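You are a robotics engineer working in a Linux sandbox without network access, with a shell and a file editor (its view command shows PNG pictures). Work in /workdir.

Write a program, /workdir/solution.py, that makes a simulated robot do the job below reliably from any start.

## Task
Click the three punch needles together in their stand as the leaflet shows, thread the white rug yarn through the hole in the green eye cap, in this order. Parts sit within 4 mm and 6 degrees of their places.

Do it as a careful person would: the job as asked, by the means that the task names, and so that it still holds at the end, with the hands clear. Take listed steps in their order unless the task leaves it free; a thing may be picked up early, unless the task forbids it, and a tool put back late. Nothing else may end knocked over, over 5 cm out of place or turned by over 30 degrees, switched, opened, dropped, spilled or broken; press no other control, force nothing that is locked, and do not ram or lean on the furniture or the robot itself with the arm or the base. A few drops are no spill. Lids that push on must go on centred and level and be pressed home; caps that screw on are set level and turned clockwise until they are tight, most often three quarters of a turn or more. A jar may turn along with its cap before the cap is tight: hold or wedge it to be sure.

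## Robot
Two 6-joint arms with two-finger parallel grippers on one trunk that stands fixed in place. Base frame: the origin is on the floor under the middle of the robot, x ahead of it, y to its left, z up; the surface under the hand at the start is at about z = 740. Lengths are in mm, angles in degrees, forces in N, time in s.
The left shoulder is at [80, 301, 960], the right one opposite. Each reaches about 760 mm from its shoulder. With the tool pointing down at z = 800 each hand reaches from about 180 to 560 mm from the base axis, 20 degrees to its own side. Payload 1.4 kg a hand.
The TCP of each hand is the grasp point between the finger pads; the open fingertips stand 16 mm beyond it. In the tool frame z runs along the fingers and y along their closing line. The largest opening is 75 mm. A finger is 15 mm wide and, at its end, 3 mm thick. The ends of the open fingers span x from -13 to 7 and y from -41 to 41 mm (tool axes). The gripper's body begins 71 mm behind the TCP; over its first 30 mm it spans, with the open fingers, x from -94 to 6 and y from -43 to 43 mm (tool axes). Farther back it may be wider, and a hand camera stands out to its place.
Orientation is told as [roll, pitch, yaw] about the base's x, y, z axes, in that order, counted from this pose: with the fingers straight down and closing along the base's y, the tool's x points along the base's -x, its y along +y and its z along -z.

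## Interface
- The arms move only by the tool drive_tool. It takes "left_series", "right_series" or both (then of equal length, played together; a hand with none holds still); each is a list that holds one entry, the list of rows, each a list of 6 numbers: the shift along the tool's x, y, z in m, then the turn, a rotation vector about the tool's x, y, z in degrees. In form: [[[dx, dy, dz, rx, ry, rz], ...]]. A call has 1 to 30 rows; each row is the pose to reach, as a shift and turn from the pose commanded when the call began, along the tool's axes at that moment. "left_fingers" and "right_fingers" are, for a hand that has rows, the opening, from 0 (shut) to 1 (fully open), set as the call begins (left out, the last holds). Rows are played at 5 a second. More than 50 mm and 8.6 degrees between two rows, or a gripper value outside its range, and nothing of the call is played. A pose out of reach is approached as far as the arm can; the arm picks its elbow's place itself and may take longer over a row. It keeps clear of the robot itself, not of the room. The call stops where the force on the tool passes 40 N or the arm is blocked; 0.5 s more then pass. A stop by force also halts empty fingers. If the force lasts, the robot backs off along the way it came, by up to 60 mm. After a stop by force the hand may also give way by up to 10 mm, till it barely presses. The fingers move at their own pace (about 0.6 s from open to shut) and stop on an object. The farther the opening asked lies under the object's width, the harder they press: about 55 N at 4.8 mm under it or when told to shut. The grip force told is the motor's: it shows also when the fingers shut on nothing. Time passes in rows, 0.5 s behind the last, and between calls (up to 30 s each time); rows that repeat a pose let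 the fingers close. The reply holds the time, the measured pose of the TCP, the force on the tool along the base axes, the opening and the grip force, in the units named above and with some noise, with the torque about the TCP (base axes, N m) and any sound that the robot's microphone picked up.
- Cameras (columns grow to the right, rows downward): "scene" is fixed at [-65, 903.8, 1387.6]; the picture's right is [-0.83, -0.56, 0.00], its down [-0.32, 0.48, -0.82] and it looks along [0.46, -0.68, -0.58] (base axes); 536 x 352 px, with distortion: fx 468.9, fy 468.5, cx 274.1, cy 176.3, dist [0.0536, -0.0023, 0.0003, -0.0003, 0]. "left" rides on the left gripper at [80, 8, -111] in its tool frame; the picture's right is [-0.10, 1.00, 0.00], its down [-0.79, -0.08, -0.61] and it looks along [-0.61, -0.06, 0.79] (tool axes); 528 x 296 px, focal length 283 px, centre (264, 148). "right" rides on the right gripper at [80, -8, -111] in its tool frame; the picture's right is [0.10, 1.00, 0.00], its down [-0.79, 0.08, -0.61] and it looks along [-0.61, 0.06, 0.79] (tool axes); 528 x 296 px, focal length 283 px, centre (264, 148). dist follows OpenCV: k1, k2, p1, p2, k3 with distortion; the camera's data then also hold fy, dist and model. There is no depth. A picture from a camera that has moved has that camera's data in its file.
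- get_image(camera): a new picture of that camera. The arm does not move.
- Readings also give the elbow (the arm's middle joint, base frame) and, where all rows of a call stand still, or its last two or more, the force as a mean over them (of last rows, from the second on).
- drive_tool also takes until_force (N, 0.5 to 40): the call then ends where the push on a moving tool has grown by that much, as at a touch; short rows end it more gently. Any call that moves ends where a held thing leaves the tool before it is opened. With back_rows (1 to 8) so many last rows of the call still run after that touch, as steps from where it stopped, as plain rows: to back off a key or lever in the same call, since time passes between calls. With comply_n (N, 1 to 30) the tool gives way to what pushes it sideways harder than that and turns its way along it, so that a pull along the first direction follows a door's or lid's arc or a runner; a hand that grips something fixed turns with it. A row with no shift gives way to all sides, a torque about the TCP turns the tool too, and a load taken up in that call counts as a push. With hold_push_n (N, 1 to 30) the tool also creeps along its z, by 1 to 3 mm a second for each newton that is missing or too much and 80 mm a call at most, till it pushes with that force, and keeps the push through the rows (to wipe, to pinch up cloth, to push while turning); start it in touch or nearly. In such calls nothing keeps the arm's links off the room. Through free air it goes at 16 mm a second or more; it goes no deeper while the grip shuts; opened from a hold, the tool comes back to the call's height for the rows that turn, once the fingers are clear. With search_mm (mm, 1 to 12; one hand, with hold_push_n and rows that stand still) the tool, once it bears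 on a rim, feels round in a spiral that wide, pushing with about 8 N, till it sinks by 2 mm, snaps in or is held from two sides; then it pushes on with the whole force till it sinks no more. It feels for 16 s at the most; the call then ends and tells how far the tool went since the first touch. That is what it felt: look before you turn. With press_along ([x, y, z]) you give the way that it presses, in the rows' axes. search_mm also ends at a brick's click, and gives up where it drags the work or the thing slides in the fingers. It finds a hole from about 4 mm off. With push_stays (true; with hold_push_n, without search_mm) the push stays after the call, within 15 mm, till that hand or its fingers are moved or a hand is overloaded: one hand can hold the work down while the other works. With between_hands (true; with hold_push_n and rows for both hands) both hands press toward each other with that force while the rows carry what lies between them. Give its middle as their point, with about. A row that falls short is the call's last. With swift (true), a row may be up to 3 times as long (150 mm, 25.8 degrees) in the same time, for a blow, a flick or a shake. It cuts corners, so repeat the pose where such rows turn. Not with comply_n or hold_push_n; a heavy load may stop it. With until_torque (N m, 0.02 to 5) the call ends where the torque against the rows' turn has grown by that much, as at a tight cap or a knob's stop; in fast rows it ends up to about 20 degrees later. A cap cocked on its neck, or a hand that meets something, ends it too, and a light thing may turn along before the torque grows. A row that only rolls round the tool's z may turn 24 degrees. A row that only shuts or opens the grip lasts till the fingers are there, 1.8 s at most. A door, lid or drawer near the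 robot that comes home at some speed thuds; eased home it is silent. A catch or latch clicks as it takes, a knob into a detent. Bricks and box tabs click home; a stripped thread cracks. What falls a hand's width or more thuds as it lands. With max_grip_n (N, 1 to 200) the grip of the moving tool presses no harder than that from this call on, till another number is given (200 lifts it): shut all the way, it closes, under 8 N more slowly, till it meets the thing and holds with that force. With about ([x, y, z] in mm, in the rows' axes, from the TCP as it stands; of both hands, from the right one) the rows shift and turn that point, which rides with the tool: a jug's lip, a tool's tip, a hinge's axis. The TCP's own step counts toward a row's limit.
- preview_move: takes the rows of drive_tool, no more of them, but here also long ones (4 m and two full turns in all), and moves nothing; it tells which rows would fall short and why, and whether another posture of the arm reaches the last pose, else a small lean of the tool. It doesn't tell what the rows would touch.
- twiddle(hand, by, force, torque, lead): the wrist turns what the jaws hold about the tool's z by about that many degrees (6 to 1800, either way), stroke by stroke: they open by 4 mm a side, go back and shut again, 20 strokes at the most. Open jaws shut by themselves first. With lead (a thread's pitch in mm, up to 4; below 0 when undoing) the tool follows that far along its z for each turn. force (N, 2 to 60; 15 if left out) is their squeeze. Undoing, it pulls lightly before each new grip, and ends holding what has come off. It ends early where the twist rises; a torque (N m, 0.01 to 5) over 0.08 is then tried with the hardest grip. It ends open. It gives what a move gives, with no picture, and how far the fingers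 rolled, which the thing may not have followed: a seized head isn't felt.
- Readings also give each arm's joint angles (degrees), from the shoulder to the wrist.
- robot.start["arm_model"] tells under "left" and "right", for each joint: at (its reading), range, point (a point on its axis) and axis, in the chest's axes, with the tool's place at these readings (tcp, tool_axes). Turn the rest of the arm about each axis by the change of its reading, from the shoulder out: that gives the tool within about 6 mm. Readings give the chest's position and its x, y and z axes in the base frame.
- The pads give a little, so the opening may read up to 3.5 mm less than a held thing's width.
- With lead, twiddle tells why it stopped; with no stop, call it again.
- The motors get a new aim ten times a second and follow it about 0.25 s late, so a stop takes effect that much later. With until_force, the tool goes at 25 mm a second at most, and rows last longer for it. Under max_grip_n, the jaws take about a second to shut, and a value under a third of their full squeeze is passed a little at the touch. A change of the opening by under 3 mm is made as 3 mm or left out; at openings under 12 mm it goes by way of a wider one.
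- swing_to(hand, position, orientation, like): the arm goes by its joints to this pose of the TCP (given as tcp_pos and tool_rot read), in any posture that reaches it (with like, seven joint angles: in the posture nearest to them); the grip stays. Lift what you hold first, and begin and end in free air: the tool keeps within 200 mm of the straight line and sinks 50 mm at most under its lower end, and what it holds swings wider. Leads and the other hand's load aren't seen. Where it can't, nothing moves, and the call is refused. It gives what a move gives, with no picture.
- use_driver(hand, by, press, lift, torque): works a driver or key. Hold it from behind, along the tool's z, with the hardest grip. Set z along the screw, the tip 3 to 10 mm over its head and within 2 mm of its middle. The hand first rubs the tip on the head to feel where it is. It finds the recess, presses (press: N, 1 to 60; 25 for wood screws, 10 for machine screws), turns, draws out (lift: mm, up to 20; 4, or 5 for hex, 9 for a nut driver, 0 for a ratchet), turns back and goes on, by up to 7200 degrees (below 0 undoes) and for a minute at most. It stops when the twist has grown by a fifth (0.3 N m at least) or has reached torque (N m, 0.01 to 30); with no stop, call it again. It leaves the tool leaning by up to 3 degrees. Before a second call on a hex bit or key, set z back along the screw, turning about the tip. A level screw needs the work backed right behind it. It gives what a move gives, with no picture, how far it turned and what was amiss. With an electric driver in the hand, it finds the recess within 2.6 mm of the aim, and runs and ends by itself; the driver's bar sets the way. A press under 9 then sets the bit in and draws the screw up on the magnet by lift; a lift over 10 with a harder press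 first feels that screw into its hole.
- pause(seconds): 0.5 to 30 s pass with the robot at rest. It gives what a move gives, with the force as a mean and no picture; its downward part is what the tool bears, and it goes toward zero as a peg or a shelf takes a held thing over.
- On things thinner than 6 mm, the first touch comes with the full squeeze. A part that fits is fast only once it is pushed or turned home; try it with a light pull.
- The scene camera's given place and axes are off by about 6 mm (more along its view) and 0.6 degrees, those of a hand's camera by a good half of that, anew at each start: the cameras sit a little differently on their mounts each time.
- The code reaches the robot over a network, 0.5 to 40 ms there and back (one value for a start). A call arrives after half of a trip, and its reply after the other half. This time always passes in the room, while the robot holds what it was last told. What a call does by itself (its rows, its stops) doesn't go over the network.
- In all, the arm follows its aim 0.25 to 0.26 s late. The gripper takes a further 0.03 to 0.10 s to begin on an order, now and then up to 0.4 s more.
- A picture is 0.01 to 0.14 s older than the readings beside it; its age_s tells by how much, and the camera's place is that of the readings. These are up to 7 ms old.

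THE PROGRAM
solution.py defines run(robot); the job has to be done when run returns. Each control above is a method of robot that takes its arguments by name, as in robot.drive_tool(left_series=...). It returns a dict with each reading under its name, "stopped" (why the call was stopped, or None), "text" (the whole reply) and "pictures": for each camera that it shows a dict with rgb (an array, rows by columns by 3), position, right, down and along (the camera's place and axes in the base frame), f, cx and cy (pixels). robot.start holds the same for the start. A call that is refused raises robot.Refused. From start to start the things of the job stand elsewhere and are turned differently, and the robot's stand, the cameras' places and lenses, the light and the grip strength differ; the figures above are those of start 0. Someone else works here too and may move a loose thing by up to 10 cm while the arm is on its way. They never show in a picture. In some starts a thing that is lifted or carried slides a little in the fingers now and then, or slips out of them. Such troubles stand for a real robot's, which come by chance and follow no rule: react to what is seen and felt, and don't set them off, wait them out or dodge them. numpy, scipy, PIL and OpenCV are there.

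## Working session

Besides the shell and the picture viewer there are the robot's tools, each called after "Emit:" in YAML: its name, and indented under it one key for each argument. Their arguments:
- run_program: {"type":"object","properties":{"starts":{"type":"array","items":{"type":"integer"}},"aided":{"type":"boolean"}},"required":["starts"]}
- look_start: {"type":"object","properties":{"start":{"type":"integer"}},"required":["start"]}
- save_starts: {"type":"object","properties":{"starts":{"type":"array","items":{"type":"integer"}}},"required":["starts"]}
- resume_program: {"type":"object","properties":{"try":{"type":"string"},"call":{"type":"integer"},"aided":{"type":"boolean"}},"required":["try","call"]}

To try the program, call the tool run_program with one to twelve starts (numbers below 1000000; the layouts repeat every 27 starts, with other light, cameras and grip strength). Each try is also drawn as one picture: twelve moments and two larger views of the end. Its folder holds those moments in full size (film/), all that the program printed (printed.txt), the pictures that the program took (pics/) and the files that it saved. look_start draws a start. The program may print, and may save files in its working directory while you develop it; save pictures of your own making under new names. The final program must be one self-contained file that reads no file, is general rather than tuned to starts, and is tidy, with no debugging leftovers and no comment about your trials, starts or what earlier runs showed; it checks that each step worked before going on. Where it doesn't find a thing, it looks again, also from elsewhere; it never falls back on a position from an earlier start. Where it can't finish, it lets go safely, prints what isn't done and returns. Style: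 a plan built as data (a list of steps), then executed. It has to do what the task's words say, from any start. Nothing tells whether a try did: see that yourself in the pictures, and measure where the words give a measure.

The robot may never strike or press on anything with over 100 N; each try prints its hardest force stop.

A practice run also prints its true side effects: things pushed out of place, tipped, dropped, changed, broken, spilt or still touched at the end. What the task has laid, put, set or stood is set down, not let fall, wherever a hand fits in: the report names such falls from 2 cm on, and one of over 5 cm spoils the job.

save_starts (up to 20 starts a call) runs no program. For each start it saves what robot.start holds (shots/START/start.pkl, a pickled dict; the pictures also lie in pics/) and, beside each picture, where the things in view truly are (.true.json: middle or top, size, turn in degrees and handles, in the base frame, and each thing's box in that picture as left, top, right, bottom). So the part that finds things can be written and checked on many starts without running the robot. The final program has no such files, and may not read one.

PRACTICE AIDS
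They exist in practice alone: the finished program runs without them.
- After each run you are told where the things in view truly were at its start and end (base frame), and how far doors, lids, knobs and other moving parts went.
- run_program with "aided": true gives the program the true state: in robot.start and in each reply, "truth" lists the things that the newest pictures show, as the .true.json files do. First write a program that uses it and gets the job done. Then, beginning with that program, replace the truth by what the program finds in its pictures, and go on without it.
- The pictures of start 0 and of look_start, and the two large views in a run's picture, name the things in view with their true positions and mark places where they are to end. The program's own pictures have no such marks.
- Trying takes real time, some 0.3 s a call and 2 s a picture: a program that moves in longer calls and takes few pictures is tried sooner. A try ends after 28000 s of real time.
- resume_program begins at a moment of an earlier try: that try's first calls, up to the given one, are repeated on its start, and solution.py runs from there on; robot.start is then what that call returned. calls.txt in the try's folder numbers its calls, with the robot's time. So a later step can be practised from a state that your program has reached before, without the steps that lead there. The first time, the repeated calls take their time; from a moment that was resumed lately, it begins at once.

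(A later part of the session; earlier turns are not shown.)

```bash
cd /workdir && cat src/pa*
```

```text
# ---------------------------------------------------------------- taking, seating and clicking a part

PRESS_FORCES = (5, 9, 12, 15, 17, 19, 21, 24, 27, 30, 30)
EASY_ENOUGH = 0.22
SLIDING = (3.5, 0.1, 3.5, 0.3, 9, 0)  # mm and degrees by which a part may shift in the fingers


def read_eye(cell, name, hands=HANDS):
    """Look at a cap from above and turn its frame along the hole of its eye."""
    target = carry(cell.place(name), EYE_CENTRE * UP)
    picture = cell.view(target, (0, 40), hands, lambda sights: 1 / (1 + (angle_between(sights, -UP) / 12) ** 2))
    if name not in picture.found:
        return False
    cell.belief.roll(name, eye_roll(picture, cell.place(name), PARTS[name].colour))
    return True


def seen_in_place(cell, name):
    """Whether a part shows where it is believed to be, from any of a few sides."""
    target, rate = carry(cell.place(name), cell.thing(name).middles().mean(0)), lambda sights: 1
    slants = (0, 45) if cell.parent(name) is None else (0, 30) if PARTS[name].kind == "point" else (48, 70)
    for _ in range(4):
        picture = cell.view(target, slants, rate=rate)
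        if name in picture.found:
            return True
        rate = from_elsewhere(picture, target)
    return False


def check_place(cell, name):
    """Make sure by sight that a part is where it should be, and else give up its place."""
    if not seen_in_place(cell, name):
        cell.check_stand(2 if cell.parent(name) else math.inf)
        cell.forget(name)
        raise Trouble(f"the {name} is not where it should be")


def close_on(cell, name, grasp):
    """Come down round a part, looking at it on the way, and shut the fingers on it."""
    hand, arm, grip, hold = grasp.hand, cell.arms[grasp.hand], grasp.grip, hold_for(grasp.grip, grasp.pitch)

    def target(height):
        return raised(as_gripped(cell.place(name), grip, grasp.roll) @ inverse(hold), height)

    for checked in (False, True):
        cell.park(OTHER[hand])
        arm.set_fingers(grip.opening)
        cell.go(hand, arm.joints_for(target(HOVER)))
        missed = name in cell.look(hand).missed
        if checked or not (cell.stand_misses if cell.parent(name) else missed):
            break
        check_place(cell, name)
    arm.slide(*[target(CLEAR)] * grip.spare, target(10))
    cell.look(hand)
    arm.slide(target(1), free=False)
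    arm.settle(target(-1.5 * grip.spare), grip.pad, 1.0, give=3.5 + 1.5 * grip.spare)
    arm.grip = grip
    arm.set_fingers(0)
    arm.hold_still(2)
    if not max(grip.width - 3.5, 1) < arm.gap < grip.width + 1.5 + abs(grip.skew) / 3:
        arm.bumps.append(arm.tool)
        raise Trouble(f"the fingers did not shut on the {name}")


def let_go(cell, hand, opening):
    """Open a hand and lift it clear."""
    arm = cell.arms[hand]
    arm.set_fingers(opening)
    arm.slide(*from_above(arm.tool)[1:])


def check_hold(cell, name):
    """Make sure that a part is still in the fingers."""
    arm = cell.arms[cell.parent(name)]
    if arm.gap < arm.grip.width / 3:
        cell.forget(name)
        raise Trouble(f"the {name} slipped out of the fingers")
    cell.belief.loosen(name, (0.25, 0.02, 0.25, 0.05, 0.7, 0))


def pick(cell, name, grasp):
    arm = cell.arms[grasp.hand]
    close_on(cell, name, grasp)
    hold = inverse(arm.tool) @ as_gripped(cell.place(name), grasp.grip, grasp.roll)
    hold = pose(about(1, math.degrees(math.atan2(hold[0, 2], hold[2, 2]))), pos(hold) * [1, 0, 1])
    cell.belief.put(name, hold, (1, 0.4, 1, 0.7, 3, 0.01), grasp.hand)
    cell.clicked.discard(name)
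    arm.slide(shifted(arm.tool, HOVER * UP))
    check_hold(cell, name)
    cell.look(grasp.hand, new_hold=True)


def sink(arm, target, point, down_to):
    """Lower a point of the tool in short steps to a height over its target; gives the height that it got to."""
    for _ in range(14):
        height = -arm.miss(target(0), point)[2]
        if height < down_to or arm.force[2] > 7:
            break
        arm.creep(target(max(height - 2.5, down_to - 1.2)), point, rows=3)
    return height


def lay_down(cell, name, place):
    """Set a held part down on the table."""
    hand, part = cell.parent(name), PARTS[name]
    arm = cell.arms[hand]

    def target(height):
        return shifted(place @ inverse(cell.belief.relative(name)), height * UP)

    cell.go(hand, arm.joints_for(target(HOVER)))
    check_hold(cell, name)
    cell.look(hand)
    arm.slide(target(6))
    sink(arm, target, arm.grip.pad, 1.8)
    cell.belief.put(name, *resting(part, place))
    let_go(cell, hand, arm.grip.opening)


def bring_watcher(cell, hand, spot, lowered):
    """Have the other hand's camera look at a spot from the side, clear of a hand on its way down; gives the cameras."""
    arm = cell.arms[hand]
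    own = pos(arm.tool @ cell.belief.mounts[hand])
    keep_off = cell.arm_shapes(hand) + arm_shapes(hand, arm.joints_for(lowered), lowered, arm.grip.opening) + [Rod(own, spot, 0)]

    def rate(sights):
        return (0.3 + norm(np.cross(sights, unit(spot - own))) ** 2) * np.minimum(0.4 - sights[:, 2], 1)

    return [OTHER[hand], hand] if cell.bring_camera(spot, (35, 80), (OTHER[hand],), rate, keep_off) else [hand]


def seat(cell, name, grasp):
    """Lower a held part onto what it belongs on, watched by the other hand's camera, and let go of it."""
    hand, part, support = cell.parent(name), PARTS[name], support_of(name)
    arm, watcher, snaps = cell.arms[hand], OTHER[hand], cell.arms[hand].snaps
    scores = sum(seat_options(cell, hand, name, hold) * weight
                 for hold, weight in ((cell.belief.relative(name), 1), (hold_for(grasp.grip, grasp.pitch), 0.1)))
    scores = ndimage.uniform_filter1d(scores, 3, mode="wrap") * (scores > 0)
    roll = ROLLS[np.argmax(scores * (ROLLS % 180 == grasp.roll % 180) if part.kind == "cap" else scores)]
    enter, aim, enough = {"point": (NEEDLE[part.colour], 7, 14), "handle": (10, 2.2, 3.7), "cap": (7, 2.2, 3.7)}[part.kind]

    def target(height):
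        return shifted(rolled(seat_of(cell, name), roll) @ inverse(cell.belief.relative(name)), height * UP)

    def mouth():
        return carry(cell.belief.relative(name), [0, 0, part.stages[0, 0]])

    cell.go(hand, arm.joints_for(target(enter + 25)))
    for attempt in range(3):
        check_hold(cell, name)
        cell.look(hand)
        arm.slide(target(enter + 12))
        eyes = bring_watcher(cell, hand, carry(arm.tool, mouth()) - 6 * UP, target(0))
        pictures = [cell.look(eye) for eye in eyes]
        if attempt or not any(name in picture.found for picture in pictures[:1 if name in pictures[0].missed else 2]):
            cell.belief.loosen(name, SLIDING)
            if not any([name in cell.look(eye, new_hold=True).found for eye in eyes]):
                raise Trouble(f"the {name} does not sit in the fingers as it did")
        cell.check_stand()
        for _ in range(2):
            arm.settle(target(enter + 4), mouth(), 0.8)
            check_hold(cell, name)
            for eye in eyes:
                cell.look(eye)
        arm.settle(target(enter + 3), mouth(), 1.0)
        if part.kind == "point":
            arm.slide(target(enter - 7), free=False, pace=4)
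            if -arm.miss(target(enter - 7), mouth())[2] < 4:
                arm.slide(target(8), free=False, pace=6)
        if sink(arm, target, mouth(), aim) < enough:
            break
        arm.slide(target(enter + 15))
    else:
        raise Trouble(f"the {name} does not go on")
    check_hold(cell, name)
    arm.set_fingers(GRIPS[part.kind].opening)
    cell.belief.put(name, seat_on_support(name), (0.5, 0.5, 0.1 if part.kind == "point" else 1, 0.8, 0.8, 0.01), support)
    cell.park(watcher)
    arm.slide(shifted(arm.tool, HOVER * UP))
    if arm.snaps > snaps:
        cell.clicked.add(name)


def make_handy(cell, name, colours):
    """Move a part to a better place while that is possible, if the needles of some colours would bar the way to it."""
    feet = [carry(cell.place("stand"), [*HOLES[colour], 0]) for colour in colours]
    needles = [Rod(foot, foot + 110 * UP, 14) for foot in feet]
    for _ in range(2):
        if name not in cell.known():
            locate(cell, name)
        with cell.supposing(needles):
            later = best_score(pick_grasps(cell, name))
        grasps = pick_grasps(cell, name) if later < EASY_ENOUGH else []
        if not grasps or grasps[0].score < 1.5 * later:
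            return
        locate(cell, name)
        grasps, table = pick_grasps(cell, name), seat_table(cell, name)
        with cell.supposing(needles):
            rated = relay_places(cell, name, table)
        if grasps and (relay := plan_relay(cell, name, grasps, rated))[0].score > later:
            pick(cell, name, relay[0])
            lay_down(cell, name, relay[1])


def found_on_seat(cell, name):
    """Whether a part sits where it belongs; one that was lost from sight near there is looked for again."""
    seat_spot = pos(seat_of(cell, name))
    if name not in cell.known() and norm(cell.last_seen.get(name, np.zeros(3)) - seat_spot) < 60:
        cell.belief.put(name, seat_on_support(name), (1.5, 1.5, 3, 3, 3, 0.01), support_of(name))
        if not seen_in_place(cell, name):
            cell.forget(name)
    return cell.is_seated(name)


def check_support(cell, name):
    """Make sure that what a part belongs on is still in its place."""
    if support_of(name) in PARTS and not found_on_seat(cell, name):
        check_place(cell, support_of(name))


def block_places(cell):
    """Free places to which the point block may be pushed without getting far from where it stood."""
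    block = cell.furniture["point block"][0]
    corners = np.array(list(itertools.product(np.linspace(-0.5, 0.5, 25), np.linspace(-0.5, 0.5, 7), [-0.3]))) * block.size
    for way in np.vstack([rot(block.place).T[:2], -rot(block.place).T[:2]]):
        push = min(SHOVE, SHOVE - (pos(block.place) - cell.block_home) @ way)
        moved = Box(shifted(block.place, push * way), block.size)
        spots = carry(moved.place, corners)
        if (push > 12 and norm(pos(moved.place) - cell.block_home) < SHOVE + 3
                and clearance(spots[block.distance(spots) > 4], 0, cell.shapes(["point block"])).min() > 0):
            yield moved


def shove_block(cell, name, grasps):
    """Push the point block a little aside, if that makes a part beside it much easier to take; tells whether it did."""
    block, spot, present, offers = cell.furniture["point block"][0], pos(cell.place(name)), best_score(grasps), []
    if present > 0.15 or block.distance(spot) > 140 or spot[2] > TABLE + 30:
        return False
    for moved in block_places(cell):
        with cell.supposing([moved], "point block"):
            later = best_score(pick_grasps(cell, name))
        offers += [(*plan_shove(cell, hand, moved), later, hand, moved) for hand in HANDS if later > 2 * present]
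    offers = [offer for offer in offers if offer[0] > 0.05]
    if not offers:
        return False
    _, tool, _, hand, moved = max(offers, key=lambda offer: both(2 * offer[0], offer[2]))
    arm, push = cell.arms[hand], pos(moved.place) - pos(block.place)
    cell.park(OTHER[hand])
    arm.set_fingers(0)
    cell.go(hand, arm.joints_for(raised(shifted(tool, -RUN_UP * unit(push)), HOVER)))
    cell.look(hand)
    arm.slide(*from_above(shifted(tool, -RUN_UP * unit(push)))[1::-1])
    cell.furniture["point block"] = [moved]
    arm.slide(shifted(tool, push), free=False, pace=4)
    for _ in range(3):
        arm.creep(shifted(tool, push), FINGER_TIP.mean(0), LAX, 4)
    arm.slide(*from_above(shifted(tool, push - RUN_UP * unit(push))))
    find_block(cell)
    return True


def take_to_seat(cell, name):
    """Take a part, if need be by way of a better place on the table, and seat it."""
    for relays_left in (2, 1, 0):
        locate(cell, name)
        if PARTS[name].kind == "cap":
            read_eye(cell, name)
        grasps, table = pick_grasps(cell, name), seat_table(cell, name)
        for _ in range(2):
            if not shove_block(cell, name, grasps):
                break
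            locate(cell, name)
            grasps = pick_grasps(cell, name)
        if not grasps:
            raise Trouble(f"no hand can get at the {name}")
        grasp = best_direct(grasps, table)
        if grasp.score > EASY_ENOUGH or not relays_left:
            break
        carrier, place = plan_relay(cell, name, grasps, relay_places(cell, name, table))
        if carrier.score < 0.5 * min(grasps[0].score, EASY_ENOUGH):
            carrier, place = plan_relay(cell, name, grasps, relay_places(cell, name, table, 6000))
        if carrier.score < 1.5 * grasp.score:
            break
        pick(cell, name, carrier)
        lay_down(cell, name, place)
    if grasp.score <= 0:
        raise Trouble(f"no hand can both take and seat the {name}")
    pick(cell, name, grasp)
    seat(cell, name, grasp)


def set_in_place(cell, name):
    if not found_on_seat(cell, name):
        take_to_seat(cell, name)
    check_place(cell, name)


def click(cell, name):
    """Press a part home until it is heard to snap in."""
    if name in cell.clicked:
        return
    grasp, grip = plan_press(cell, name), PRESS_GRIPS[PARTS[name].kind]
    arm = cell.arms[grasp.hand]
    close_on(cell, name, grasp)
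    rest, goal, snaps = arm.aim.copy(), arm.tool, arm.snaps
    for force in PRESS_FORCES:
        arm.lean(force, goal, grip.pad)
        if arm.snaps > snaps:
            cell.clicked.add(name)
            break
    arm.send(np.linspace(arm.aim, rest, 6)[1:])
    let_go(cell, grasp.hand, grip.opening)
    cell.belief.put(name, seat_on_support(name), (0.2, 0.2, 0.2, 0.3, 0.3, 0.01), support_of(name))
    if name not in cell.clicked:
        check_place(cell, name)
        raise Trouble(f"the {name} did not click")


def eye_error(cell, name):
    """By how many degrees a cap's eye is turned from standing across the stand, as the middle one of three looks."""
    errors = []
    for _ in range(5):
        if len(errors) < 3 and read_eye(cell, name):
            errors.append(bearing(rot(cell.place(name))[:, 0]) - bearing(rot(cell.place("stand"))[:, 0]))
    if not errors:
        check_place(cell, name)
        raise Trouble(f"the eye of the {name} cannot be made out")
    cell.belief.put(name, seat_on_support(name), (0.2, 0.2, 0.2, 0.3, 0.3, 0.01), support_of(name))
    return wrap(errors[0] + np.median(wrap(np.subtract(errors, errors[0]), 180)), 180)


def square_eye(cell, name):
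    """Turn a needle by its cap until the eye stands as the leaflet shows it."""
    grip = PRESS_GRIPS["cap"]
    for allowed in (2.2, 2.2, 2.4, 2.6, 2.8, 3, 3.2, 3.5):
        error = eye_error(cell, name)
        if abs(error) < allowed:
            return
        grasp = plan_press(cell, name)
        arm = cell.arms[grasp.hand]
        close_on(cell, name, grasp)
        pivot = at(*carry(arm.tool, grip.pad))
        turns = np.linspace(0, -np.clip(error, -20, 20), 2 + int(min(abs(error), 20) / 5))[1:]
        for goal in rolled(pivot, turns) @ inverse(pivot) @ arm.tool:
            arm.creep(goal, grip.pad, rows=4)
        let_go(cell, grasp.hand, grip.opening)
    raise Trouble(f"the eye of the {name} does not come square")
```

```bash
cd /workdir && cat src/p9* src/p4*
```

```text
# ---------------------------------------------------------------- choosing how to take a part

FINGER_TIP = np.array([[5.6, 0, 15], [-8.1, 0, 15]])
CLEAR, HOVER = 22.0, 50.0  # so far up the fingers are off a lying part, and so far they wait over it
ROLLS = np.arange(0.0, 360, 10)
SHOVE, RUN_UP = 36.0, 12.0  # how far the point block may be pushed, and from how far the fingers set out to it


@dataclass
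class Grip:
    """How a kind of part is held."""
    width: float
    opening: float
    pad: tuple  # where its axis crosses the finger pads, in the tool frame
    middle: float  # the place on its axis that is held
    floor: float  # the fingertips stay above this place on its axis
    depth: float  # and reach at most so far past the axis when it lies on the table
    pitches: tuple  # angles between the fingers and its downward axis
    ahead: float = 0.0  # leaning fingers reach so much farther past its axis
    skew: float = 0.0  # degrees by which the fingers stand askew to it as it lies
    liking: float = 1.0
    spare: bool = False  # it serves only to move a lying part to a better place


PAD = (-1.3, 0, 10)
GRIPS = {"point": Grip(15.5, 34, (-1.3, 0, 10.5), 0, -5, 6.1, both_ways(0, 15, 30, 45, 50, 55, 60, 65, 75, 90)),
         "handle": Grip(19.6, 44, (-1.5, 0, 8), 1.5, -30, 9, both_ways(0, 30, 52, 60, 70, 80, 90)),
         "cap": Grip(24, 44, PAD, 0, -4.4, 20, both_ways(0, 10, 20, 30, 40, 50), ahead=3)}
PRESS_GRIPS = {"handle": Grip(23, 44, (-1.3, 0, 9), 35, 15, 20, both_ways(0, 10, 20, 30)),
               "cap": Grip(24, 44, PAD, 0, -4.4, 20, both_ways(0, 10, 20, 30))}
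SPARE_GRIPS = {
    kind: sorted((Grip(width, (width + 8) / math.cos(math.radians(skew)) + abs(skew) / 3.3, PAD, middle, -99, depth,
                       both_ways(43, 49, 56, 65, 77, 90, 103, 115, 124, 131, 137),
                       skew=skew, liking=liking * min(1, depth / 6) / (1 + abs(skew) / 40), spare=True)
                  for (width, middle, liking), depth, skew in itertools.product(places, depths, both_ways(0, 15, 30, 45))),
                 key=lambda grip: -grip.liking)
    for kind, places, depths in (("point", [(15.5, 0, 0.5), (3, -21, 0.4)], (6, 4, 3)),
                                 ("handle", [(19.6, 1.5, 0.5), (17, -17, 0.45), (17, 20, 0.45)], (8, 5, 3.3)), ("cap", [], ()))}
SEATED = {"point": 7, "handle": 52, "cap": 44.5}  # height of a part's origin over that of what it sits on


def hold_for(grip, pitch):
    """A part's pose in the tool frame when it is held at a pitch."""
    R = about(1, 180 + pitch)
    corners, past = FINGER_TIP - grip.pad, R[:, 0] * np.sign(R[2, 0])
    along = max(grip.middle, grip.floor - (corners @ R[:, 2]).min())
    back = max(0, (corners @ past).max() - grip.depth) * (abs(pitch) > 42) - grip.ahead * min(1, abs(pitch) / 30)
    return pose(R, grip.pad - along * R[:, 2] + back * past)


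def as_gripped(place, grip, roll):
    """The place that a part takes up in fingers that stand at a roll round it."""
    pivot = at(*carry(place, grip.middle * UP))
    return rolled(rolled(pivot, grip.skew) @ inverse(pivot) @ place, roll)


def support_of(name):
    part = PARTS[name]
    return {"point": "stand", "handle": f"{part.colour} point", "cap": f"{part.colour} handle"}[part.kind]


def seat_on_support(name):
    part = PARTS[name]
    return at(*(HOLES[part.colour] if part.kind == "point" else (0, 0)), SEATED[part.kind])


def seat_of(cell, name):
    """Where a part belongs, going by what is in place already."""
    support = support_of(name)
    placed = support == "stand" or support in cell.known() and cell.parent(support) == support_of(support)
    return (cell.place(support) if placed else seat_of(cell, support)) @ seat_on_support(name)


def ease(cell, hand, stations, opening, loose, firm=()):
    """From 0 (impossible) to 1, how easily a tool passes through each series of poses (station, series, 4, 4).

    It may come close to the firm shapes, whose places are well known, and keeps farther off the loose ones.
    """
    if not stations.size:
        return np.zeros(0)
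    q = cell.arms[hand].joints_for(stations)
    score = np.clip(joint_room(q).min(0) / 16 - 0.1, 0, 1) * (np.abs(np.diff(q, axis=0)).max((0, 2)) < 30)
    for bump in cell.arms[hand].bumps:
        offsets = offset_of(bump, stations)
        score /= 1 + 9 * ((norm(offsets[..., :3]) < 35) & (norm(offsets[..., 3:]) < 22)).any(0)
    balls = gripper_balls(hand, opening)
    wanted = np.concatenate([np.clip(2.4 - 0.08 * balls[:, 2], 1.2, 10), np.full(12, 20)])
    for postures in q:
        if (live := score > 0).any():
            rooms = cell.rooms(hand, postures[live], firm, balls, 21) / wanted
            score[live] = np.minimum(score[live], 1.4 * rooms.min(-1) - 0.4)
        if (live := score > 0).any():
            rooms = clearance(*cell.arm_balls(hand, postures[live], balls), loose, 26) / (wanted + 5)
            score[live] = np.minimum(score[live], rooms.min(-1) + 0.1)
    return np.maximum(score, 0)


def raised(tools, height):
    """Tool poses on the way up from others, which begins square to the closing line of the fingers."""
    jaws = rot(tools)[..., 1]
    return shifted(tools, min(height, CLEAR) * unit(UP - jaws * jaws[..., 2:]) + max(height - CLEAR, 0) * UP)


def from_above(tools):
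    return np.array([raised(tools, height) for height in (0, CLEAR, HOVER)])


@dataclass
class Grasp:
    hand: str
    grip: Grip
    pitch: float
    roll: float  # of the hand round the part's axis
    score: float


def seat_options(cell, hand, name, hold):
    """The ease of seating a held part at each roll."""
    tools = rolled(seat_of(cell, name), ROLLS) @ inverse(hold)
    return ease(cell, hand, from_above(tools), GRIPS[PARTS[name].kind].opening,
                cell.shapes([name, "stand"]), [cell.shape("stand")])


def pick_options(cell, hand, name, places, hold, opening, lean=30):
    """The ease of taking a part from each of some places, or of laying it there, with the jaws less than lean off level."""
    tools = places @ inverse(hold)
    scores = np.clip(1 - np.abs(tools[:, 2, 1]) / math.sin(math.radians(lean)), 0, 1)
    scores[scores > 0] *= ease(cell, hand, from_above(tools[scores > 0]), opening, cell.shapes([name]))
    return scores


def seat_table(cell, name):
    """For each hand and pitch, the ease of seating a part that was taken at each roll."""
    grip, table = GRIPS[PARTS[name].kind], {}
    for hand, pitch in itertools.product(HANDS, grip.pitches):
        scores = seat_options(cell, hand, name, hold_for(grip, pitch))
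        scores = np.minimum(scores, ndimage.uniform_filter1d(scores, 3, mode="wrap"))
        table[hand, pitch] = np.maximum(scores, np.roll(scores, len(ROLLS) // 2) if PARTS[name].kind == "cap" else scores.max())
    return table


def pick_grasps(cell, name):
    """The grasps by which a part can be taken from where it is, the easiest first."""
    kind, place, grasps = PARTS[name].kind, cell.place(name), []
    usual = [GRIPS[kind], replace(GRIPS[kind], opening=GRIPS[kind].width + 7, liking=0.4)]
    for grip in usual + (SPARE_GRIPS[kind] if abs(place[2, 2]) < 0.5 else []):
        if grip.spare and any(grasp.score > 0.6 * grip.liking for grasp in grasps):
            break
        rolls = np.arange(0.0, 360, 5) if grip.spare else ROLLS
        holds = np.array([hold_for(grip, pitch) for pitch in grip.pitches]).repeat(len(rolls), 0)
        pitches, rolls = np.repeat(grip.pitches, len(rolls)), np.tile(rolls, len(grip.pitches))
        for hand in HANDS:
            scores = pick_options(cell, hand, name, as_gripped(place, grip, rolls), holds, grip.opening, 60 if grip.spare else 30)
            scores *= grip.liking * (1 - np.abs(pitches) / 150 * (kind == "cap"))
            grasps += [Grasp(hand, grip, *values) for values in zip(pitches, rolls, scores) if values[-1] > 0]
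    return sorted(grasps, key=lambda grasp: -grasp.score)


def best_score(grasps):
    return grasps[0].score if grasps else 0


def both(first, second):
    """The ease of doing two things."""
    return np.minimum(first, second) + 0.2 * first * second


def best_direct(grasps, table):
    """The grasp that serves best both to pick a part up and to seat it."""
    def seating(grasp):
        return 0 if grasp.grip.spare else table[grasp.hand, grasp.pitch][round(grasp.roll / 10)]

    return max((replace(grasp, score=both(grasp.score, seating(grasp))) for grasp in grasps), key=lambda grasp: grasp.score)


def free_spots(cell, count, room, skip=()):
    """Random spots on the table, among the things of the job, with so much room round them."""
    low, high = cell.span
    spots = np.column_stack([cell.rng.uniform(low[:2], high[:2], (count, 2)), np.full(count, TABLE + 8)])
    return spots[clearance(spots, 0, cell.shapes(skip), room + 1) > room]


def relay_places(cell, name, table, count=900):
    """Free places on the table from which a part could be taken and seated, and how easily."""
    part, grip, places, scores = PARTS[name], GRIPS[PARTS[name].kind], [], []
    for hand in HANDS:
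        pitches = [pitch for pitch in grip.pitches if (abs(pitch) >= 45) != (part.kind == "cap")]
        for pitch in sorted(pitches, key=lambda pitch: -table[hand, pitch].max())[:4]:
            spots = free_spots(cell, count, 20 - part.stages[0, 0], [name])
            if cell.yarn is not None:
                spots = spots[norm(spots[:, None] - cell.yarn[::3]).min(-1) > 55]
            rolls = cell.rng.choice(ROLLS if part.kind == "cap" else [90, 270], len(spots))
            places.append(lying(part, spots, cell.rng.uniform(0, 360, len(spots))))
            scores.append(both(pick_options(cell, hand, name, rolled(places[-1], rolls), hold_for(grip, pitch), grip.opening),
                               table[hand, pitch][np.round(rolls / 10).astype(int)]))
    return np.concatenate(places), np.concatenate(scores)


def plan_laying(cell, hand, name, hold, roll, places, scores):
    """The score and the pose of the best of some rated places for laying a part down that is held so."""
    best = np.argsort(-scores)[:max(400, np.sum(scores > 0.1))]
    rolls = np.array([roll, roll + 180] if PARTS[name].kind == "cap" else [90, 270])
    places = rolled(places[best, None], rolls).reshape(-1, 4, 4)
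    scores = both(np.repeat(scores[best], 2) + 0.02, pick_options(cell, hand, name, places, hold, GRIPS[PARTS[name].kind].opening))
    scores /= 1 + norm(pos(places) - pos(cell.place(name))) / 2500
    return scores.max(), places[scores.argmax()]


def plan_relay(cell, name, grasps, rated):
    """The best grasp for moving a part to one of some rated places, and that place."""
    offers, tried = [], set()
    for grasp in grasps:
        if (sort := (grasp.hand, grasp.pitch // 25, grasp.roll // 90)) not in tried and len(tried) < 10:
            tried.add(sort)
            score, place = plan_laying(cell, grasp.hand, name, hold_for(grasp.grip, grasp.pitch), grasp.roll, *rated)
            offers.append((replace(grasp, score=both(grasp.score, score)), place))
    return max(offers, key=lambda offer: offer[0].score)


def plan_shove(cell, hand, moved):
    """The ease of pushing the point block along one of its axes with shut fingers, and the pose in which they meet it."""
    block, count = cell.furniture["point block"][0], 3000
    way = unit(push := pos(moved.place) - pos(block.place))
    face = (pos(block.place) - way * (np.abs(way @ rot(block.place)) @ block.size) / 2) * [1, 1, 0] + TABLE * UP
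    attitudes = frame_along(cell.rng.normal(size=(count, 3)) * [0.7, 0.7, 0] - UP) @ about(2, cell.rng.uniform(0, 360, count))
    balls = carry(pose(attitudes, np.zeros(3)), gripper_balls(hand, 0)[:, :3])
    heights = balls[..., 2] - balls[..., 2].min(-1, keepdims=True) + 9
    first = np.arange(count), np.argmax(balls @ way - 999 * (heights > block.size[2] + 5), -1)
    tools = pose(attitudes, face + heights[first][:, None] * UP - balls[first])
    scores = ease(cell, hand, from_above(shifted(tools, -RUN_UP * way)), 0, cell.shapes()) * np.clip(2 - heights[first] / 25, 0.3, 1)
    with cell.supposing([moved], "point block"):
        scores = np.minimum(scores, ease(cell, hand, from_above(shifted(tools, push - RUN_UP * way)), 0, cell.shapes()))
    return scores.max(), tools[scores.argmax()]


def plan_press(cell, name):
    """The grasp from above in which pressing down bends an arm least."""
    grip, place, grasps = PRESS_GRIPS[PARTS[name].kind], cell.place(name), []
    for hand, pitch in itertools.product(HANDS, grip.pitches):
        tools = rolled(place, ROLLS) @ inverse(hold_for(grip, pitch))
        scores = ease(cell, hand, from_above(tools), grip.opening, cell.shapes([name, "stand"]), [cell.shape("stand")])
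        for roll, score, tool in zip(ROLLS[scores > 0], scores[scores > 0], tools[scores > 0]):
            bend = np.abs(jacobian(hand, cell.arms[hand].joints_for(tool))[2] / STIFFNESS)
            grasps.append(Grasp(hand, grip, pitch, roll, score / (1 + 5 * norm(bend)) / (1 + abs(pitch) / 60)))
    if not grasps:
        raise Trouble(f"no hand can get over the {name}")
    return max(grasps, key=lambda grasp: grasp.score * cell.rng.uniform(0.9, 1))
# ---------------------------------------------------------------- the things of the job

STAND_SIZE = np.array([240.0, 90.0, 46.0])
STAND_TOP = TABLE + STAND_SIZE[2]
BLOCK_SIZE = np.array([160.0, 48.0, 40.0])
HOLES = {"red": (-75.0, 8.0), "blue": (0.0, 8.0), "green": (75.0, 8.0)}
NEEDLE = {"red": 27.0, "blue": 31.0, "green": 34.0}
KINDS = ("point", "handle", "cap")
EYE_CENTRE, EYE_RADIUS = 13.0, 5.5
EYED = "green cap"


@dataclass
class Thing:
    """A rigid thing: what the cameras look for and the room it takes; its z is up when assembled."""
    name: str
    kind: str
    colour: str
    drums: list
    stages: np.ndarray = None

    def shape(self, place):
        if self.stages is None:
            return Box(place @ at(z=-STAND_SIZE[2] / 2), STAND_SIZE)
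        return Lathe(place, self.stages)

    def middles(self):
        return np.array([(*drum.at, (drum.low + drum.high) / 2) for drum in self.drums])

    def trace(self, picture, place, span, shapes=()):
        own = [] if self.stages is None else [Lathe(place, self.stages + [0.4, -0.4, -0.8])]
        return Edges(picture, place, self.drums, span, [*shapes, *own])

    def lowest(self, place):
        """The height of its lowest point."""
        rise = place[..., 2, 2, None]
        low, high, radius = self.stages.T
        return place[..., 2, 3] + (np.minimum(low * rise, high * rise) - radius * np.sqrt(1.000001 - rise**2)).min(-1)


def make_part(kind, colour):
    if kind == "point":
        tip = -7 - NEEDLE[colour]
        drums = [Drum(colour, -6.8, 6.8, 7.6), Drum("grey", tip + 2, -8, 1.5, "rod"), Drum("grey", 8, 16, 3, "rod")]
        stages = [(tip, -7, 1.5), (-7, 7, 8), (7, 17, 3)]
    elif kind == "handle":
        drums = [Drum(colour, -6.5, 9.5, 9.8, "band"), Drum(colour, -36.5, -32.3, 14.4, "band", slants=(48, 180))]
        stages = [(-45, -40, 7), (-40, -36.5, 11), (-36.5, -32.3, 14.4), (-32.3, -26, 11), (-26, -6.5, 8.6),
                  (-6.5, 9.5, 9.8), (9.5, 31, 8.4), (31, 38, 11.5), (38, 45, 5)]
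    else:
        drums = [Drum(colour, -6.2, 6.2, 12.1, bevel=1)]
        stages = [(-6.5, 6.5, 12), (6.5, 19.5, 1.5)]
    return Thing(f"{colour} {kind}", kind, colour, drums, np.array(stages, float))


PARTS = {part.name: part for part in (make_part(kind, colour) for kind in KINDS for colour in COLOURS)}
STAND = Thing("stand", "stand", "", [Drum(colour, 0, 0, radius, "disc", HOLES[colour], bare=bare) for colour in COLOURS
                                     for radius, bare in ((18, False), (9, True))])
THINGS = {"stand": STAND, **PARTS}


def part_balls(part, place):
    """Balls that cover a part."""
    balls = []
    for low, high, radius in part.stages:
        inset = min(radius, (high - low) / 2)
        for z in np.linspace(low + inset, high - inset, 1 + int((high - low) / 7)):
            if radius < 1.6 * inset:
                balls.append((0, 0, z, radius))
            else:
                balls += [(*heading(a)[:2] * (radius - inset), z, inset) for a in range(0, 360, 45)]
    balls = np.array(balls, float)
    return np.column_stack([carry(place, balls[:, :3]), balls[:, 3]])


def eye_roll(picture, place, colour):
    """The roll that turns a cap's x along the hole of its eye; unlike the ring, yarn runs on over the cap's rim."""
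    middle, scale = picture.project(carry(place, EYE_CENTRE * UP)), 0.4 * picture.f[0] / norm(picture.local(pos(place)))
    grid = np.stack(np.meshgrid(*[np.arange(-45.0, 46)] * 2), -1)
    rgb = lookup(picture.rgb, middle + scale * grid)
    share = tint(rgb, colour) / (rgb.max(-1) + 25)
    pale = np.clip(1.5 - 1.6 * share / np.percentile(share[norm(grid) < 22], 70), 0, 1).astype(np.float32)
    rays = heading(np.arange(0, 360, 10))[:, :2] * np.linspace(0, 20, 9)[:, None, None]
    runs = lookup(pale, grid[20:-20, 20:-20] + 45 + rays[:, :, None, None]).min(0)
    yarn = np.max([np.minimum(runs, np.roll(runs, opposite, 0)).max(0) for opposite in (18, 19)], 0)
    steel = (pale[20:-20, 20:-20] - 0.55 - 0.45 * yarn).astype(np.float32)
    ring = EYE_CENTRE * UP + EYE_RADIUS * heading(np.arange(-50.0, 231, 10))[:, [2, 0, 1]]
    ring = np.vstack([ring + [x, 0, 0] for x in (-0.6, 0, 0.6)])
    rolls, shifts = np.arange(-90.0, 90), np.array(list(itertools.product(range(23, 28), repeat=2)))
    scores = lookup(steel, (picture.project(carry(rolled(place, rolls), ring)) - middle) / scale + shifts[:, None, None]).mean(-1)
    return rolls[ndimage.gaussian_filter1d(scores.max(0), 2, mode="wrap").argmax()]
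```

```bash
cd /workdir && cat src/pb*
```

```text
# ---------------------------------------------------------------- finding the yarn

YARN_LEVEL = TABLE + 1.5
YARN_STEP = 2.0  # between the points of a run that is traced in space
LONGEST_RUN = 70.0
UNDECIDED = 0.28
YARN_LENGTH = 700.0  # from the skein to the free end


def strands(picture, width):
    """For each pixel, from 0 to 1, how much it looks like the middle of a pale line about so many pixels wide.

    Such a line may be lighter or darker than its ground. Two more channels hold its doubled angle.
    """
    rgb, reach, angles, contrasts = picture.rgb, int(1.6 * width + 2), np.arange(0, 180, 22.5), []
    shades = np.dstack([rgb.mean(-1), 1.3 * (rgb[..., 0] - rgb[..., 2]), 1.3 * (rgb[..., 1] - rgb[..., ::2].mean(-1))])
    grid = np.stack(np.meshgrid(*[np.arange(-reach, reach + 1.0)] * 2), -1)
    for angle in angles:
        offsets = [grid @ about(2, angle)[:2, :2] - [0, side * (0.75 * width + 1)] for side in (-1, 0, 1)]
        kernels = [np.exp(-norm(offset / [0.85 * width + 0.7, 0.23 * width + 0.35]) ** 2) for offset in offsets]
        left, middle, right = (cv2.filter2D(shades, -1, kernel / kernel.sum()) for kernel in kernels)
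        step, rise = right - left, middle - left
        between = np.clip(np.sum(rise * step, -1) / (np.sum(step**2, -1) + 1), 0, 1)
        contrasts.append(np.maximum(norm(rise - between[..., None] * step) - 0.07 * norm(step), 0))
    soft, contrasts = cv2.GaussianBlur(rgb, (0, 0), 0.2 * width), np.stack(contrasts, -1)
    bright = soft.max(-1)
    pale = np.clip((0.33 - (bright - soft.min(-1)) / (bright + 25)) / 0.14, 0, 1) * np.clip(bright / 40 - 1.7, 0, 1)
    line = contrasts.max(-1) * pale / (0.3 * bright + 90)
    crest = line / (cv2.dilate(line, np.ones((3, 3)), iterations=max(round(width / 3), 1)) + 0.005)
    channels = np.dstack([np.ones_like(line), unit(contrasts**2 @ heading(2 * angles)[:, :2])])
    return (channels * (np.clip(4.5 * line - 0.12, 0, 1) * crest)[..., None]).astype(np.float32)


def follow_strand(value, start, direction, step, most=YARN_LENGTH, before=()):
    """Points along a line on the table, as far as value(points) shows it or until it joins itself or the points before it."""
    path, turns = [start], np.arange(-44.0, 45, 4)
    while len(path) * step < most:
        ways = heading(direction + turns)
        values = value(path[-1] + ways[:, None] * step * np.array([0.7, 1.2, 1.8, 2.5])[:, None])
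        k = np.argmax(values.mean(-1) * (1 - (turns / 90) ** 2))
        if values[k].max() < 0.22:
            break
        path.append(path[-1] + step * ways[k])
        direction += turns[k]
        if len(path) > 12 and norm(np.array(path[-8:])[:, None] - [*before, *path[:-12]]).min(-1).max() < 0.8 * step:
            del path[-8:]
            break
    path = np.array(path)
    return path[:1 + max([0, *np.flatnonzero(value(path) > 0.22)])]


def strand_through(value, seed, step, origin):
    """The whole line that passes through a point; the half that sets out toward an origin is traced first."""
    directions = bearing(origin - seed) + np.arange(-90, 90, 10)
    probes = seed + heading(directions)[:, None] * step * np.linspace(-3, 3, 9)[:, None]
    direction = directions[value(probes).mean(-1).argmax()]
    first = follow_strand(value, seed, direction, step)[:0:-1]
    return np.vstack([first, follow_strand(value, seed, direction + 180, step, before=first)])


def point_along(line, distance):
    lengths = np.concatenate([[0], np.cumsum(norm(np.diff(line, axis=0)))])
    return np.stack([np.interp(distance, lengths, column) for column in line.T], -1)


def length_of(line):
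    return norm(np.diff(line, axis=0)).sum()


def plain_evidence(picture, spot):
    """A function that tells from 0 to 1 how well a picture shows yarn at points near a spot on the table."""
    image = strands(picture, 3 * picture.f[0] / norm(picture.local(spot)))
    return lambda points: lookup(image, picture.project(points))[..., 0] * picture.shows(points)


def realign(picture, line, distance):
    """A line on the table, shifted onto the yarn that a close picture shows round a distance along it."""
    shifts = np.array(list(itertools.product(range(-12, 13), range(-12, 13), [0])))
    stretch = point_along(line, distance + np.arange(-24, 25, 2.0))
    fits = plain_evidence(picture, stretch[12])(stretch + shifts[:, None]).mean(-1)
    return line + shifts[np.argmax(fits / (1 + norm(shifts) / 30) - 0.1 * shifts.any(-1))]


@dataclass
class End:
    """A line of yarn on the table that may begin at its free end."""
    line: np.ndarray
    bare: float  # the share of open table round its beginning
    close: bool  # that has been seen from close by
    merit: float


class YarnMap:
    """What pictures show of the yarn on the table."""

    def __init__(self, cell, pictures=()):
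        self.skein = cell.furniture["skein"][0].place
        self.sums = np.zeros(PLAN.shape[:2] + (4,), np.float32)  # of yarn, wood and closeness, and of their weights
        for picture in pictures:
            self.add(cell, picture)

    def solids(self, cell):
        skein = Rod(carry(self.skein, [-32, 0, 0]), carry(self.skein, [32, 0, 0]), 33)
        return [*map(cell.shape, cell.known()), skein, *cell.furniture["point block"], *cell.furniture["leaflet"]]

    def add(self, cell, picture, spot=None):
        """Take a picture in; a close one of a spot replaces what the others have shown round there."""
        width = 2.5 if spot is None else 3 * picture.f[0] / norm(picture.local(spot))
        line = cv2.dilate(strands(picture, width)[..., 0], np.ones((2 * int(width / 4) + 1,) * 2))
        layers = np.dstack([line, 1 - paleness(picture), np.full_like(line, spot is not None), np.ones_like(line)])
        layers, weight = in_plan(picture, layers, YARN_LEVEL, self.solids(cell))
        if spot is not None:
            layers[norm(PLAN - spot[:2]) > 70, 2] = 0
            self.sums *= 1 - weight[..., None]
        self.sums += weight[..., None] ** 2 * layers

    def spots(self, least):
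        """Where it shows yarn at least so well, the nearest to the skein first."""
        spots = plan_points(YARN_LEVEL)[self.layers()[..., 0] > least]
        return spots[np.argsort(norm(spots - pos(self.skein)))]

    def layers(self):
        """Yarn, wood and closeness; what has not been seen counts as half wood."""
        layers = (self.sums[..., :3] + np.float32([0, 0.001, 0])) / (self.sums[..., 3:] + 0.002)
        layers[..., 0] *= np.pad(ndimage.uniform_filter(layers[..., 1], 9)[1:-1, 1:-1] > 0.35, 1)
        layers[norm(PLAN - pos(self.skein)[:2]) > YARN_LENGTH, 0] = 0
        return layers

    def ends(self, cell):
        """Both ends of every line, the likeliest free end first."""
        layers, seeds, lines, ends = self.layers(), self.spots(0.45), [], []

        def shown(points):
            return lookup(layers, (points[..., :2] - PLAN_CORNER) / PLAN_STEP)

        while len(seeds):
            found = strand_through(lambda points: shown(points)[..., 0], seeds[0], 3.0, pos(self.skein))
            seeds = seeds[1:][norm(seeds[1:, None] - found).min(-1) > 6]
            lines += [found, found[::-1]] * (len(found) > 11)
        for line in lines:
            fan = line[0] + heading(bearing(line[0] - line[3]) + np.arange(-60, 61, 10)) * np.arange(7.0, 24, 2)[:, None, None]
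            yarn, wood, close = np.moveaxis(shown(fan), -1, 0)
            bare = np.mean(wood * (clearance(fan, 0, self.solids(cell) + cell.furniture["skein"]) > 3))
            bare *= cell.yarn_fold is None or norm(line[0] - cell.yarn_fold) > 20
            merit = bare**2 * (1 - 0.8 * yarn[:5].max()) * np.sqrt(np.sum(shown(line)[:200, 0] ** 2))
            ends.append(End(line, bare, close[:4].min() > 0.6, merit))
        return sorted(ends, key=lambda end: -end.merit)

    def outermost(self, cell):
        """The longest line, from where it is farthest from the skein."""
        line = max((end.line for end in self.ends(cell)), key=len, default=None)
        if line is None:
            raise Trouble("the yarn is not to be found")
        k = norm(line - pos(self.skein)).argmax()
        return max(line[k:], line[k::-1], key=len)


def examine_ends(cell, line):
    """Look closely at the beginning of a line and then at other likely ends; gives the line of the first that lies free."""
    looked = []
    while line is not None and len(looked) < 6:
        looked.append(point_along(line, 10))
        cell.yarn_map.add(cell, cell.view(looked[-1], (0, 25)), looked[-1])
        ends = [end for end in cell.yarn_map.ends(cell) if end.bare > 0.3]
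        ends = [end for end in ends if end.close and end.bare > 0.75 or not end.close and norm(looked - end.line[0]).min() > 25]
        line = ends[0].line if ends else None
        if ends and ends[0].close:
            return line
    return None


def find_yarn(cell):
    """Find the yarn's free end; tells whether that worked."""
    skein = pos(cell.furniture["skein"][0].place)
    near = pos(cell.place(EYED)) if cell.yarn is None else cell.yarn[0]
    between = norm(WORK_AREA - skein) + norm(WORK_AREA - near) < norm(skein - near) + 300
    cell.yarn = examine_ends(cell, cell.yarn)
    for points, count in ((WORK_AREA[between], 8), (WORK_AREA, 14)):
        if cell.yarn is None:
            cell.yarn_map = YarnMap(cell, search(cell, points, count))
            cell.yarn = examine_ends(cell, next((end.line for end in cell.yarn_map.ends(cell)), None))
    return cell.yarn is not None


def sight_range(picture, shapes):
    """For every fourth pixel, how far it is to the first of some shapes."""
    rays = picture.ray(np.stack(np.meshgrid(*(np.arange(0, size + 4, 4) for size in picture.size)), -1))
    ranges = np.full(rays.shape[:-1], 40.0)
    for _ in range(24):
        ranges += np.maximum(clearance(pos(picture.place) + ranges[..., None] * rays, 0, shapes) - 1, 0)
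    return ranges.astype(np.float32)


def yarn_evidence(cell, picture, spot):
    """A function that tells from 0 to 1 how well a picture shows yarn that runs through points near a spot along directions.

    Where they are hidden or lie before a pale ground, it is undecided.
    """
    scale, other = picture.f[0] / norm(picture.local(spot)), OTHER[picture.camera]
    pale = cv2.blur(paleness(picture) * np.clip((picture.rgb.min(-1) - 60) / 100, 0, 1), (5 * round(3 * scale) + 1,) * 2)
    image = np.dstack([strands(picture, 3 * scale), np.clip(pale - 0.4, 0, UNDECIDED)])
    shapes = arm_shapes(other, picture.postures[other], cell.belief.place(other, picture.postures), cell.arms[other].gap)
    ranges = sight_range(picture, shapes + [cell.shape(name) for name in cell.known() if name in PARTS])

    def value(points, ways):
        pixels = picture.project(points)
        (line, cosine, sine, least), run = lookup(image, pixels).T, (picture.project(points + ways) - pixels) / scale
        doubled = heading(2 * bearing(run))
        line -= 0.6 * np.minimum(2 * norm(run), 1) * (line - doubled[:, 0] * cosine - doubled[:, 1] * sine)
        hidden = norm(points - pos(picture.place)) > lookup(ranges, pixels / 4) + 3
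        return np.where(picture.shows(points), np.maximum(line, np.maximum(least, UNDECIDED * hidden)), UNDECIDED)

    return value


def agreement(cell, pictures, spot):
    """The evidence of several pictures together, in which one that denies the yarn weighs most."""
    evidence = [yarn_evidence(cell, picture, spot) for picture in pictures]
    return lambda points, ways: np.exp(np.mean([np.log(shown(points, ways) + 0.08) for shown in evidence], 0)) - 0.08


def cone(*rings):
    """Directions round z, for each ring (angle, count) so many at that angle, and their angles."""
    angles, turns = np.vstack([np.column_stack([np.full(count, angle), np.arange(count) * 360 / count]) for angle, count in rings]).T
    return (about(2, turns) @ about(0, angles))[..., 2], angles


def trace_yarn(value, starts, penalties, way, spread, expected=0.0):
    """The likeliest run of the yarn from one of some starts to its tip, setting out within an angle of a direction.

    Up to its expected length, little evidence is enough.
    """
    bends, angles = cone((0, 1), (9, 6), (24, 6))
    ways, off = cone(*((angle, 1 + angle // 3) for angle in range(0, spread + 1, 15)))
    paths, ways = np.repeat(starts, len(ways), 0)[:, None], np.tile(spin(frame_along(way), ways), (len(starts), 1))
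    totals = -(penalties[:, None] + (off / 70) ** 2).ravel()
    best, dips = (totals.max(), paths[totals.argmax()]), np.zeros(len(totals))
    parents, costs = np.arange(len(totals)), 0
    while len(parents) and (length := paths.shape[1] * YARN_STEP) <= (1.25 * expected or LONGEST_RUN):
        tips = paths[parents, -1] + YARN_STEP * ways
        gains = YARN_STEP * (value(tips, ways) - np.interp(length - expected, [-5, 1, 9], [0.17, 0.43, 0.43 + 0.15 * (expected > 0)])) - costs
        totals, dips = totals[parents] + gains, np.maximum(dips[parents] - gains, 0)
        order = np.argsort(-totals)[:4000]
        order = order[(dips[order] < 3) & (norm(paths[parents[order], :-4] - tips[order, None]) > 8).all(-1)]
        keep = order[np.sort(np.unique(np.round(np.hstack([tips / 0.9, ways / 0.3])[order]), True, axis=0)[1])[:600]]
        paths, totals, dips = np.hstack([paths[parents[keep]], tips[keep, None]]), totals[keep], dips[keep]
        best = max([best, *zip(totals[:1], paths[:1])], key=lambda offer: offer[0])
        ways = np.einsum("nij,bj->nbi", frame_along(ways[keep]), bends).reshape(-1, 3)
        parents, costs = np.repeat(np.arange(len(keep)), len(bends)), np.tile((angles / 45) ** 2, len(keep))
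    return best[1]


def patch(centre, way, reach):
    """Points of a disc square to a direction, and how far each is from its centre."""
    across = np.array(list(itertools.product(np.arange(-reach, reach + 0.1), np.arange(-reach, reach + 0.1), [0])))
    across = across[norm(across) <= reach]
    return centre + spin(frame_along(way), across), norm(across)


def watch(cell, spots, way, hands, pictures, count, keep_off=()):
    """Add pictures that show some spots along a direction from different sides, with nothing pale behind them."""
    pale, target, pictures = cell.furniture["leaflet"] + cell.furniture["skein"], spots.mean(0), list(pictures)
    screens = [cell.shape(name) for name in cell.known() if name in PARTS and name != EYED]
    screens += [shape for hand in HANDS if hand not in hands for shape in cell.arm_shapes(hand)]

    def rate(sights):
        behind = target + sights[:, None] * np.arange(0.0, 330, 10)[:, None]
        before = spots[:, None, None] - sights[:, None] * np.geomspace(3, 200, 20)[:, None]
        worth = np.clip(clearance(behind, 0, pale, 25).min(-1) / 25, 0.1, 1) * (1 - (sights @ way) ** 2) ** 2
        worth *= np.clip(clearance(before, 0, screens, 3).min(-1) / 3, 0.03, 1).mean(0) ** 3
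        for picture in pictures:
            normal = unit(np.cross(target - pos(picture.place), way))
            worth *= np.clip(np.abs(sights @ normal), 0.1, 0.85) ** (2 / len(pictures))
        return worth

    for _ in range(count):
        pictures.append(cell.view(target, (0, 70), hands, rate, keep_off))
    return pictures
```

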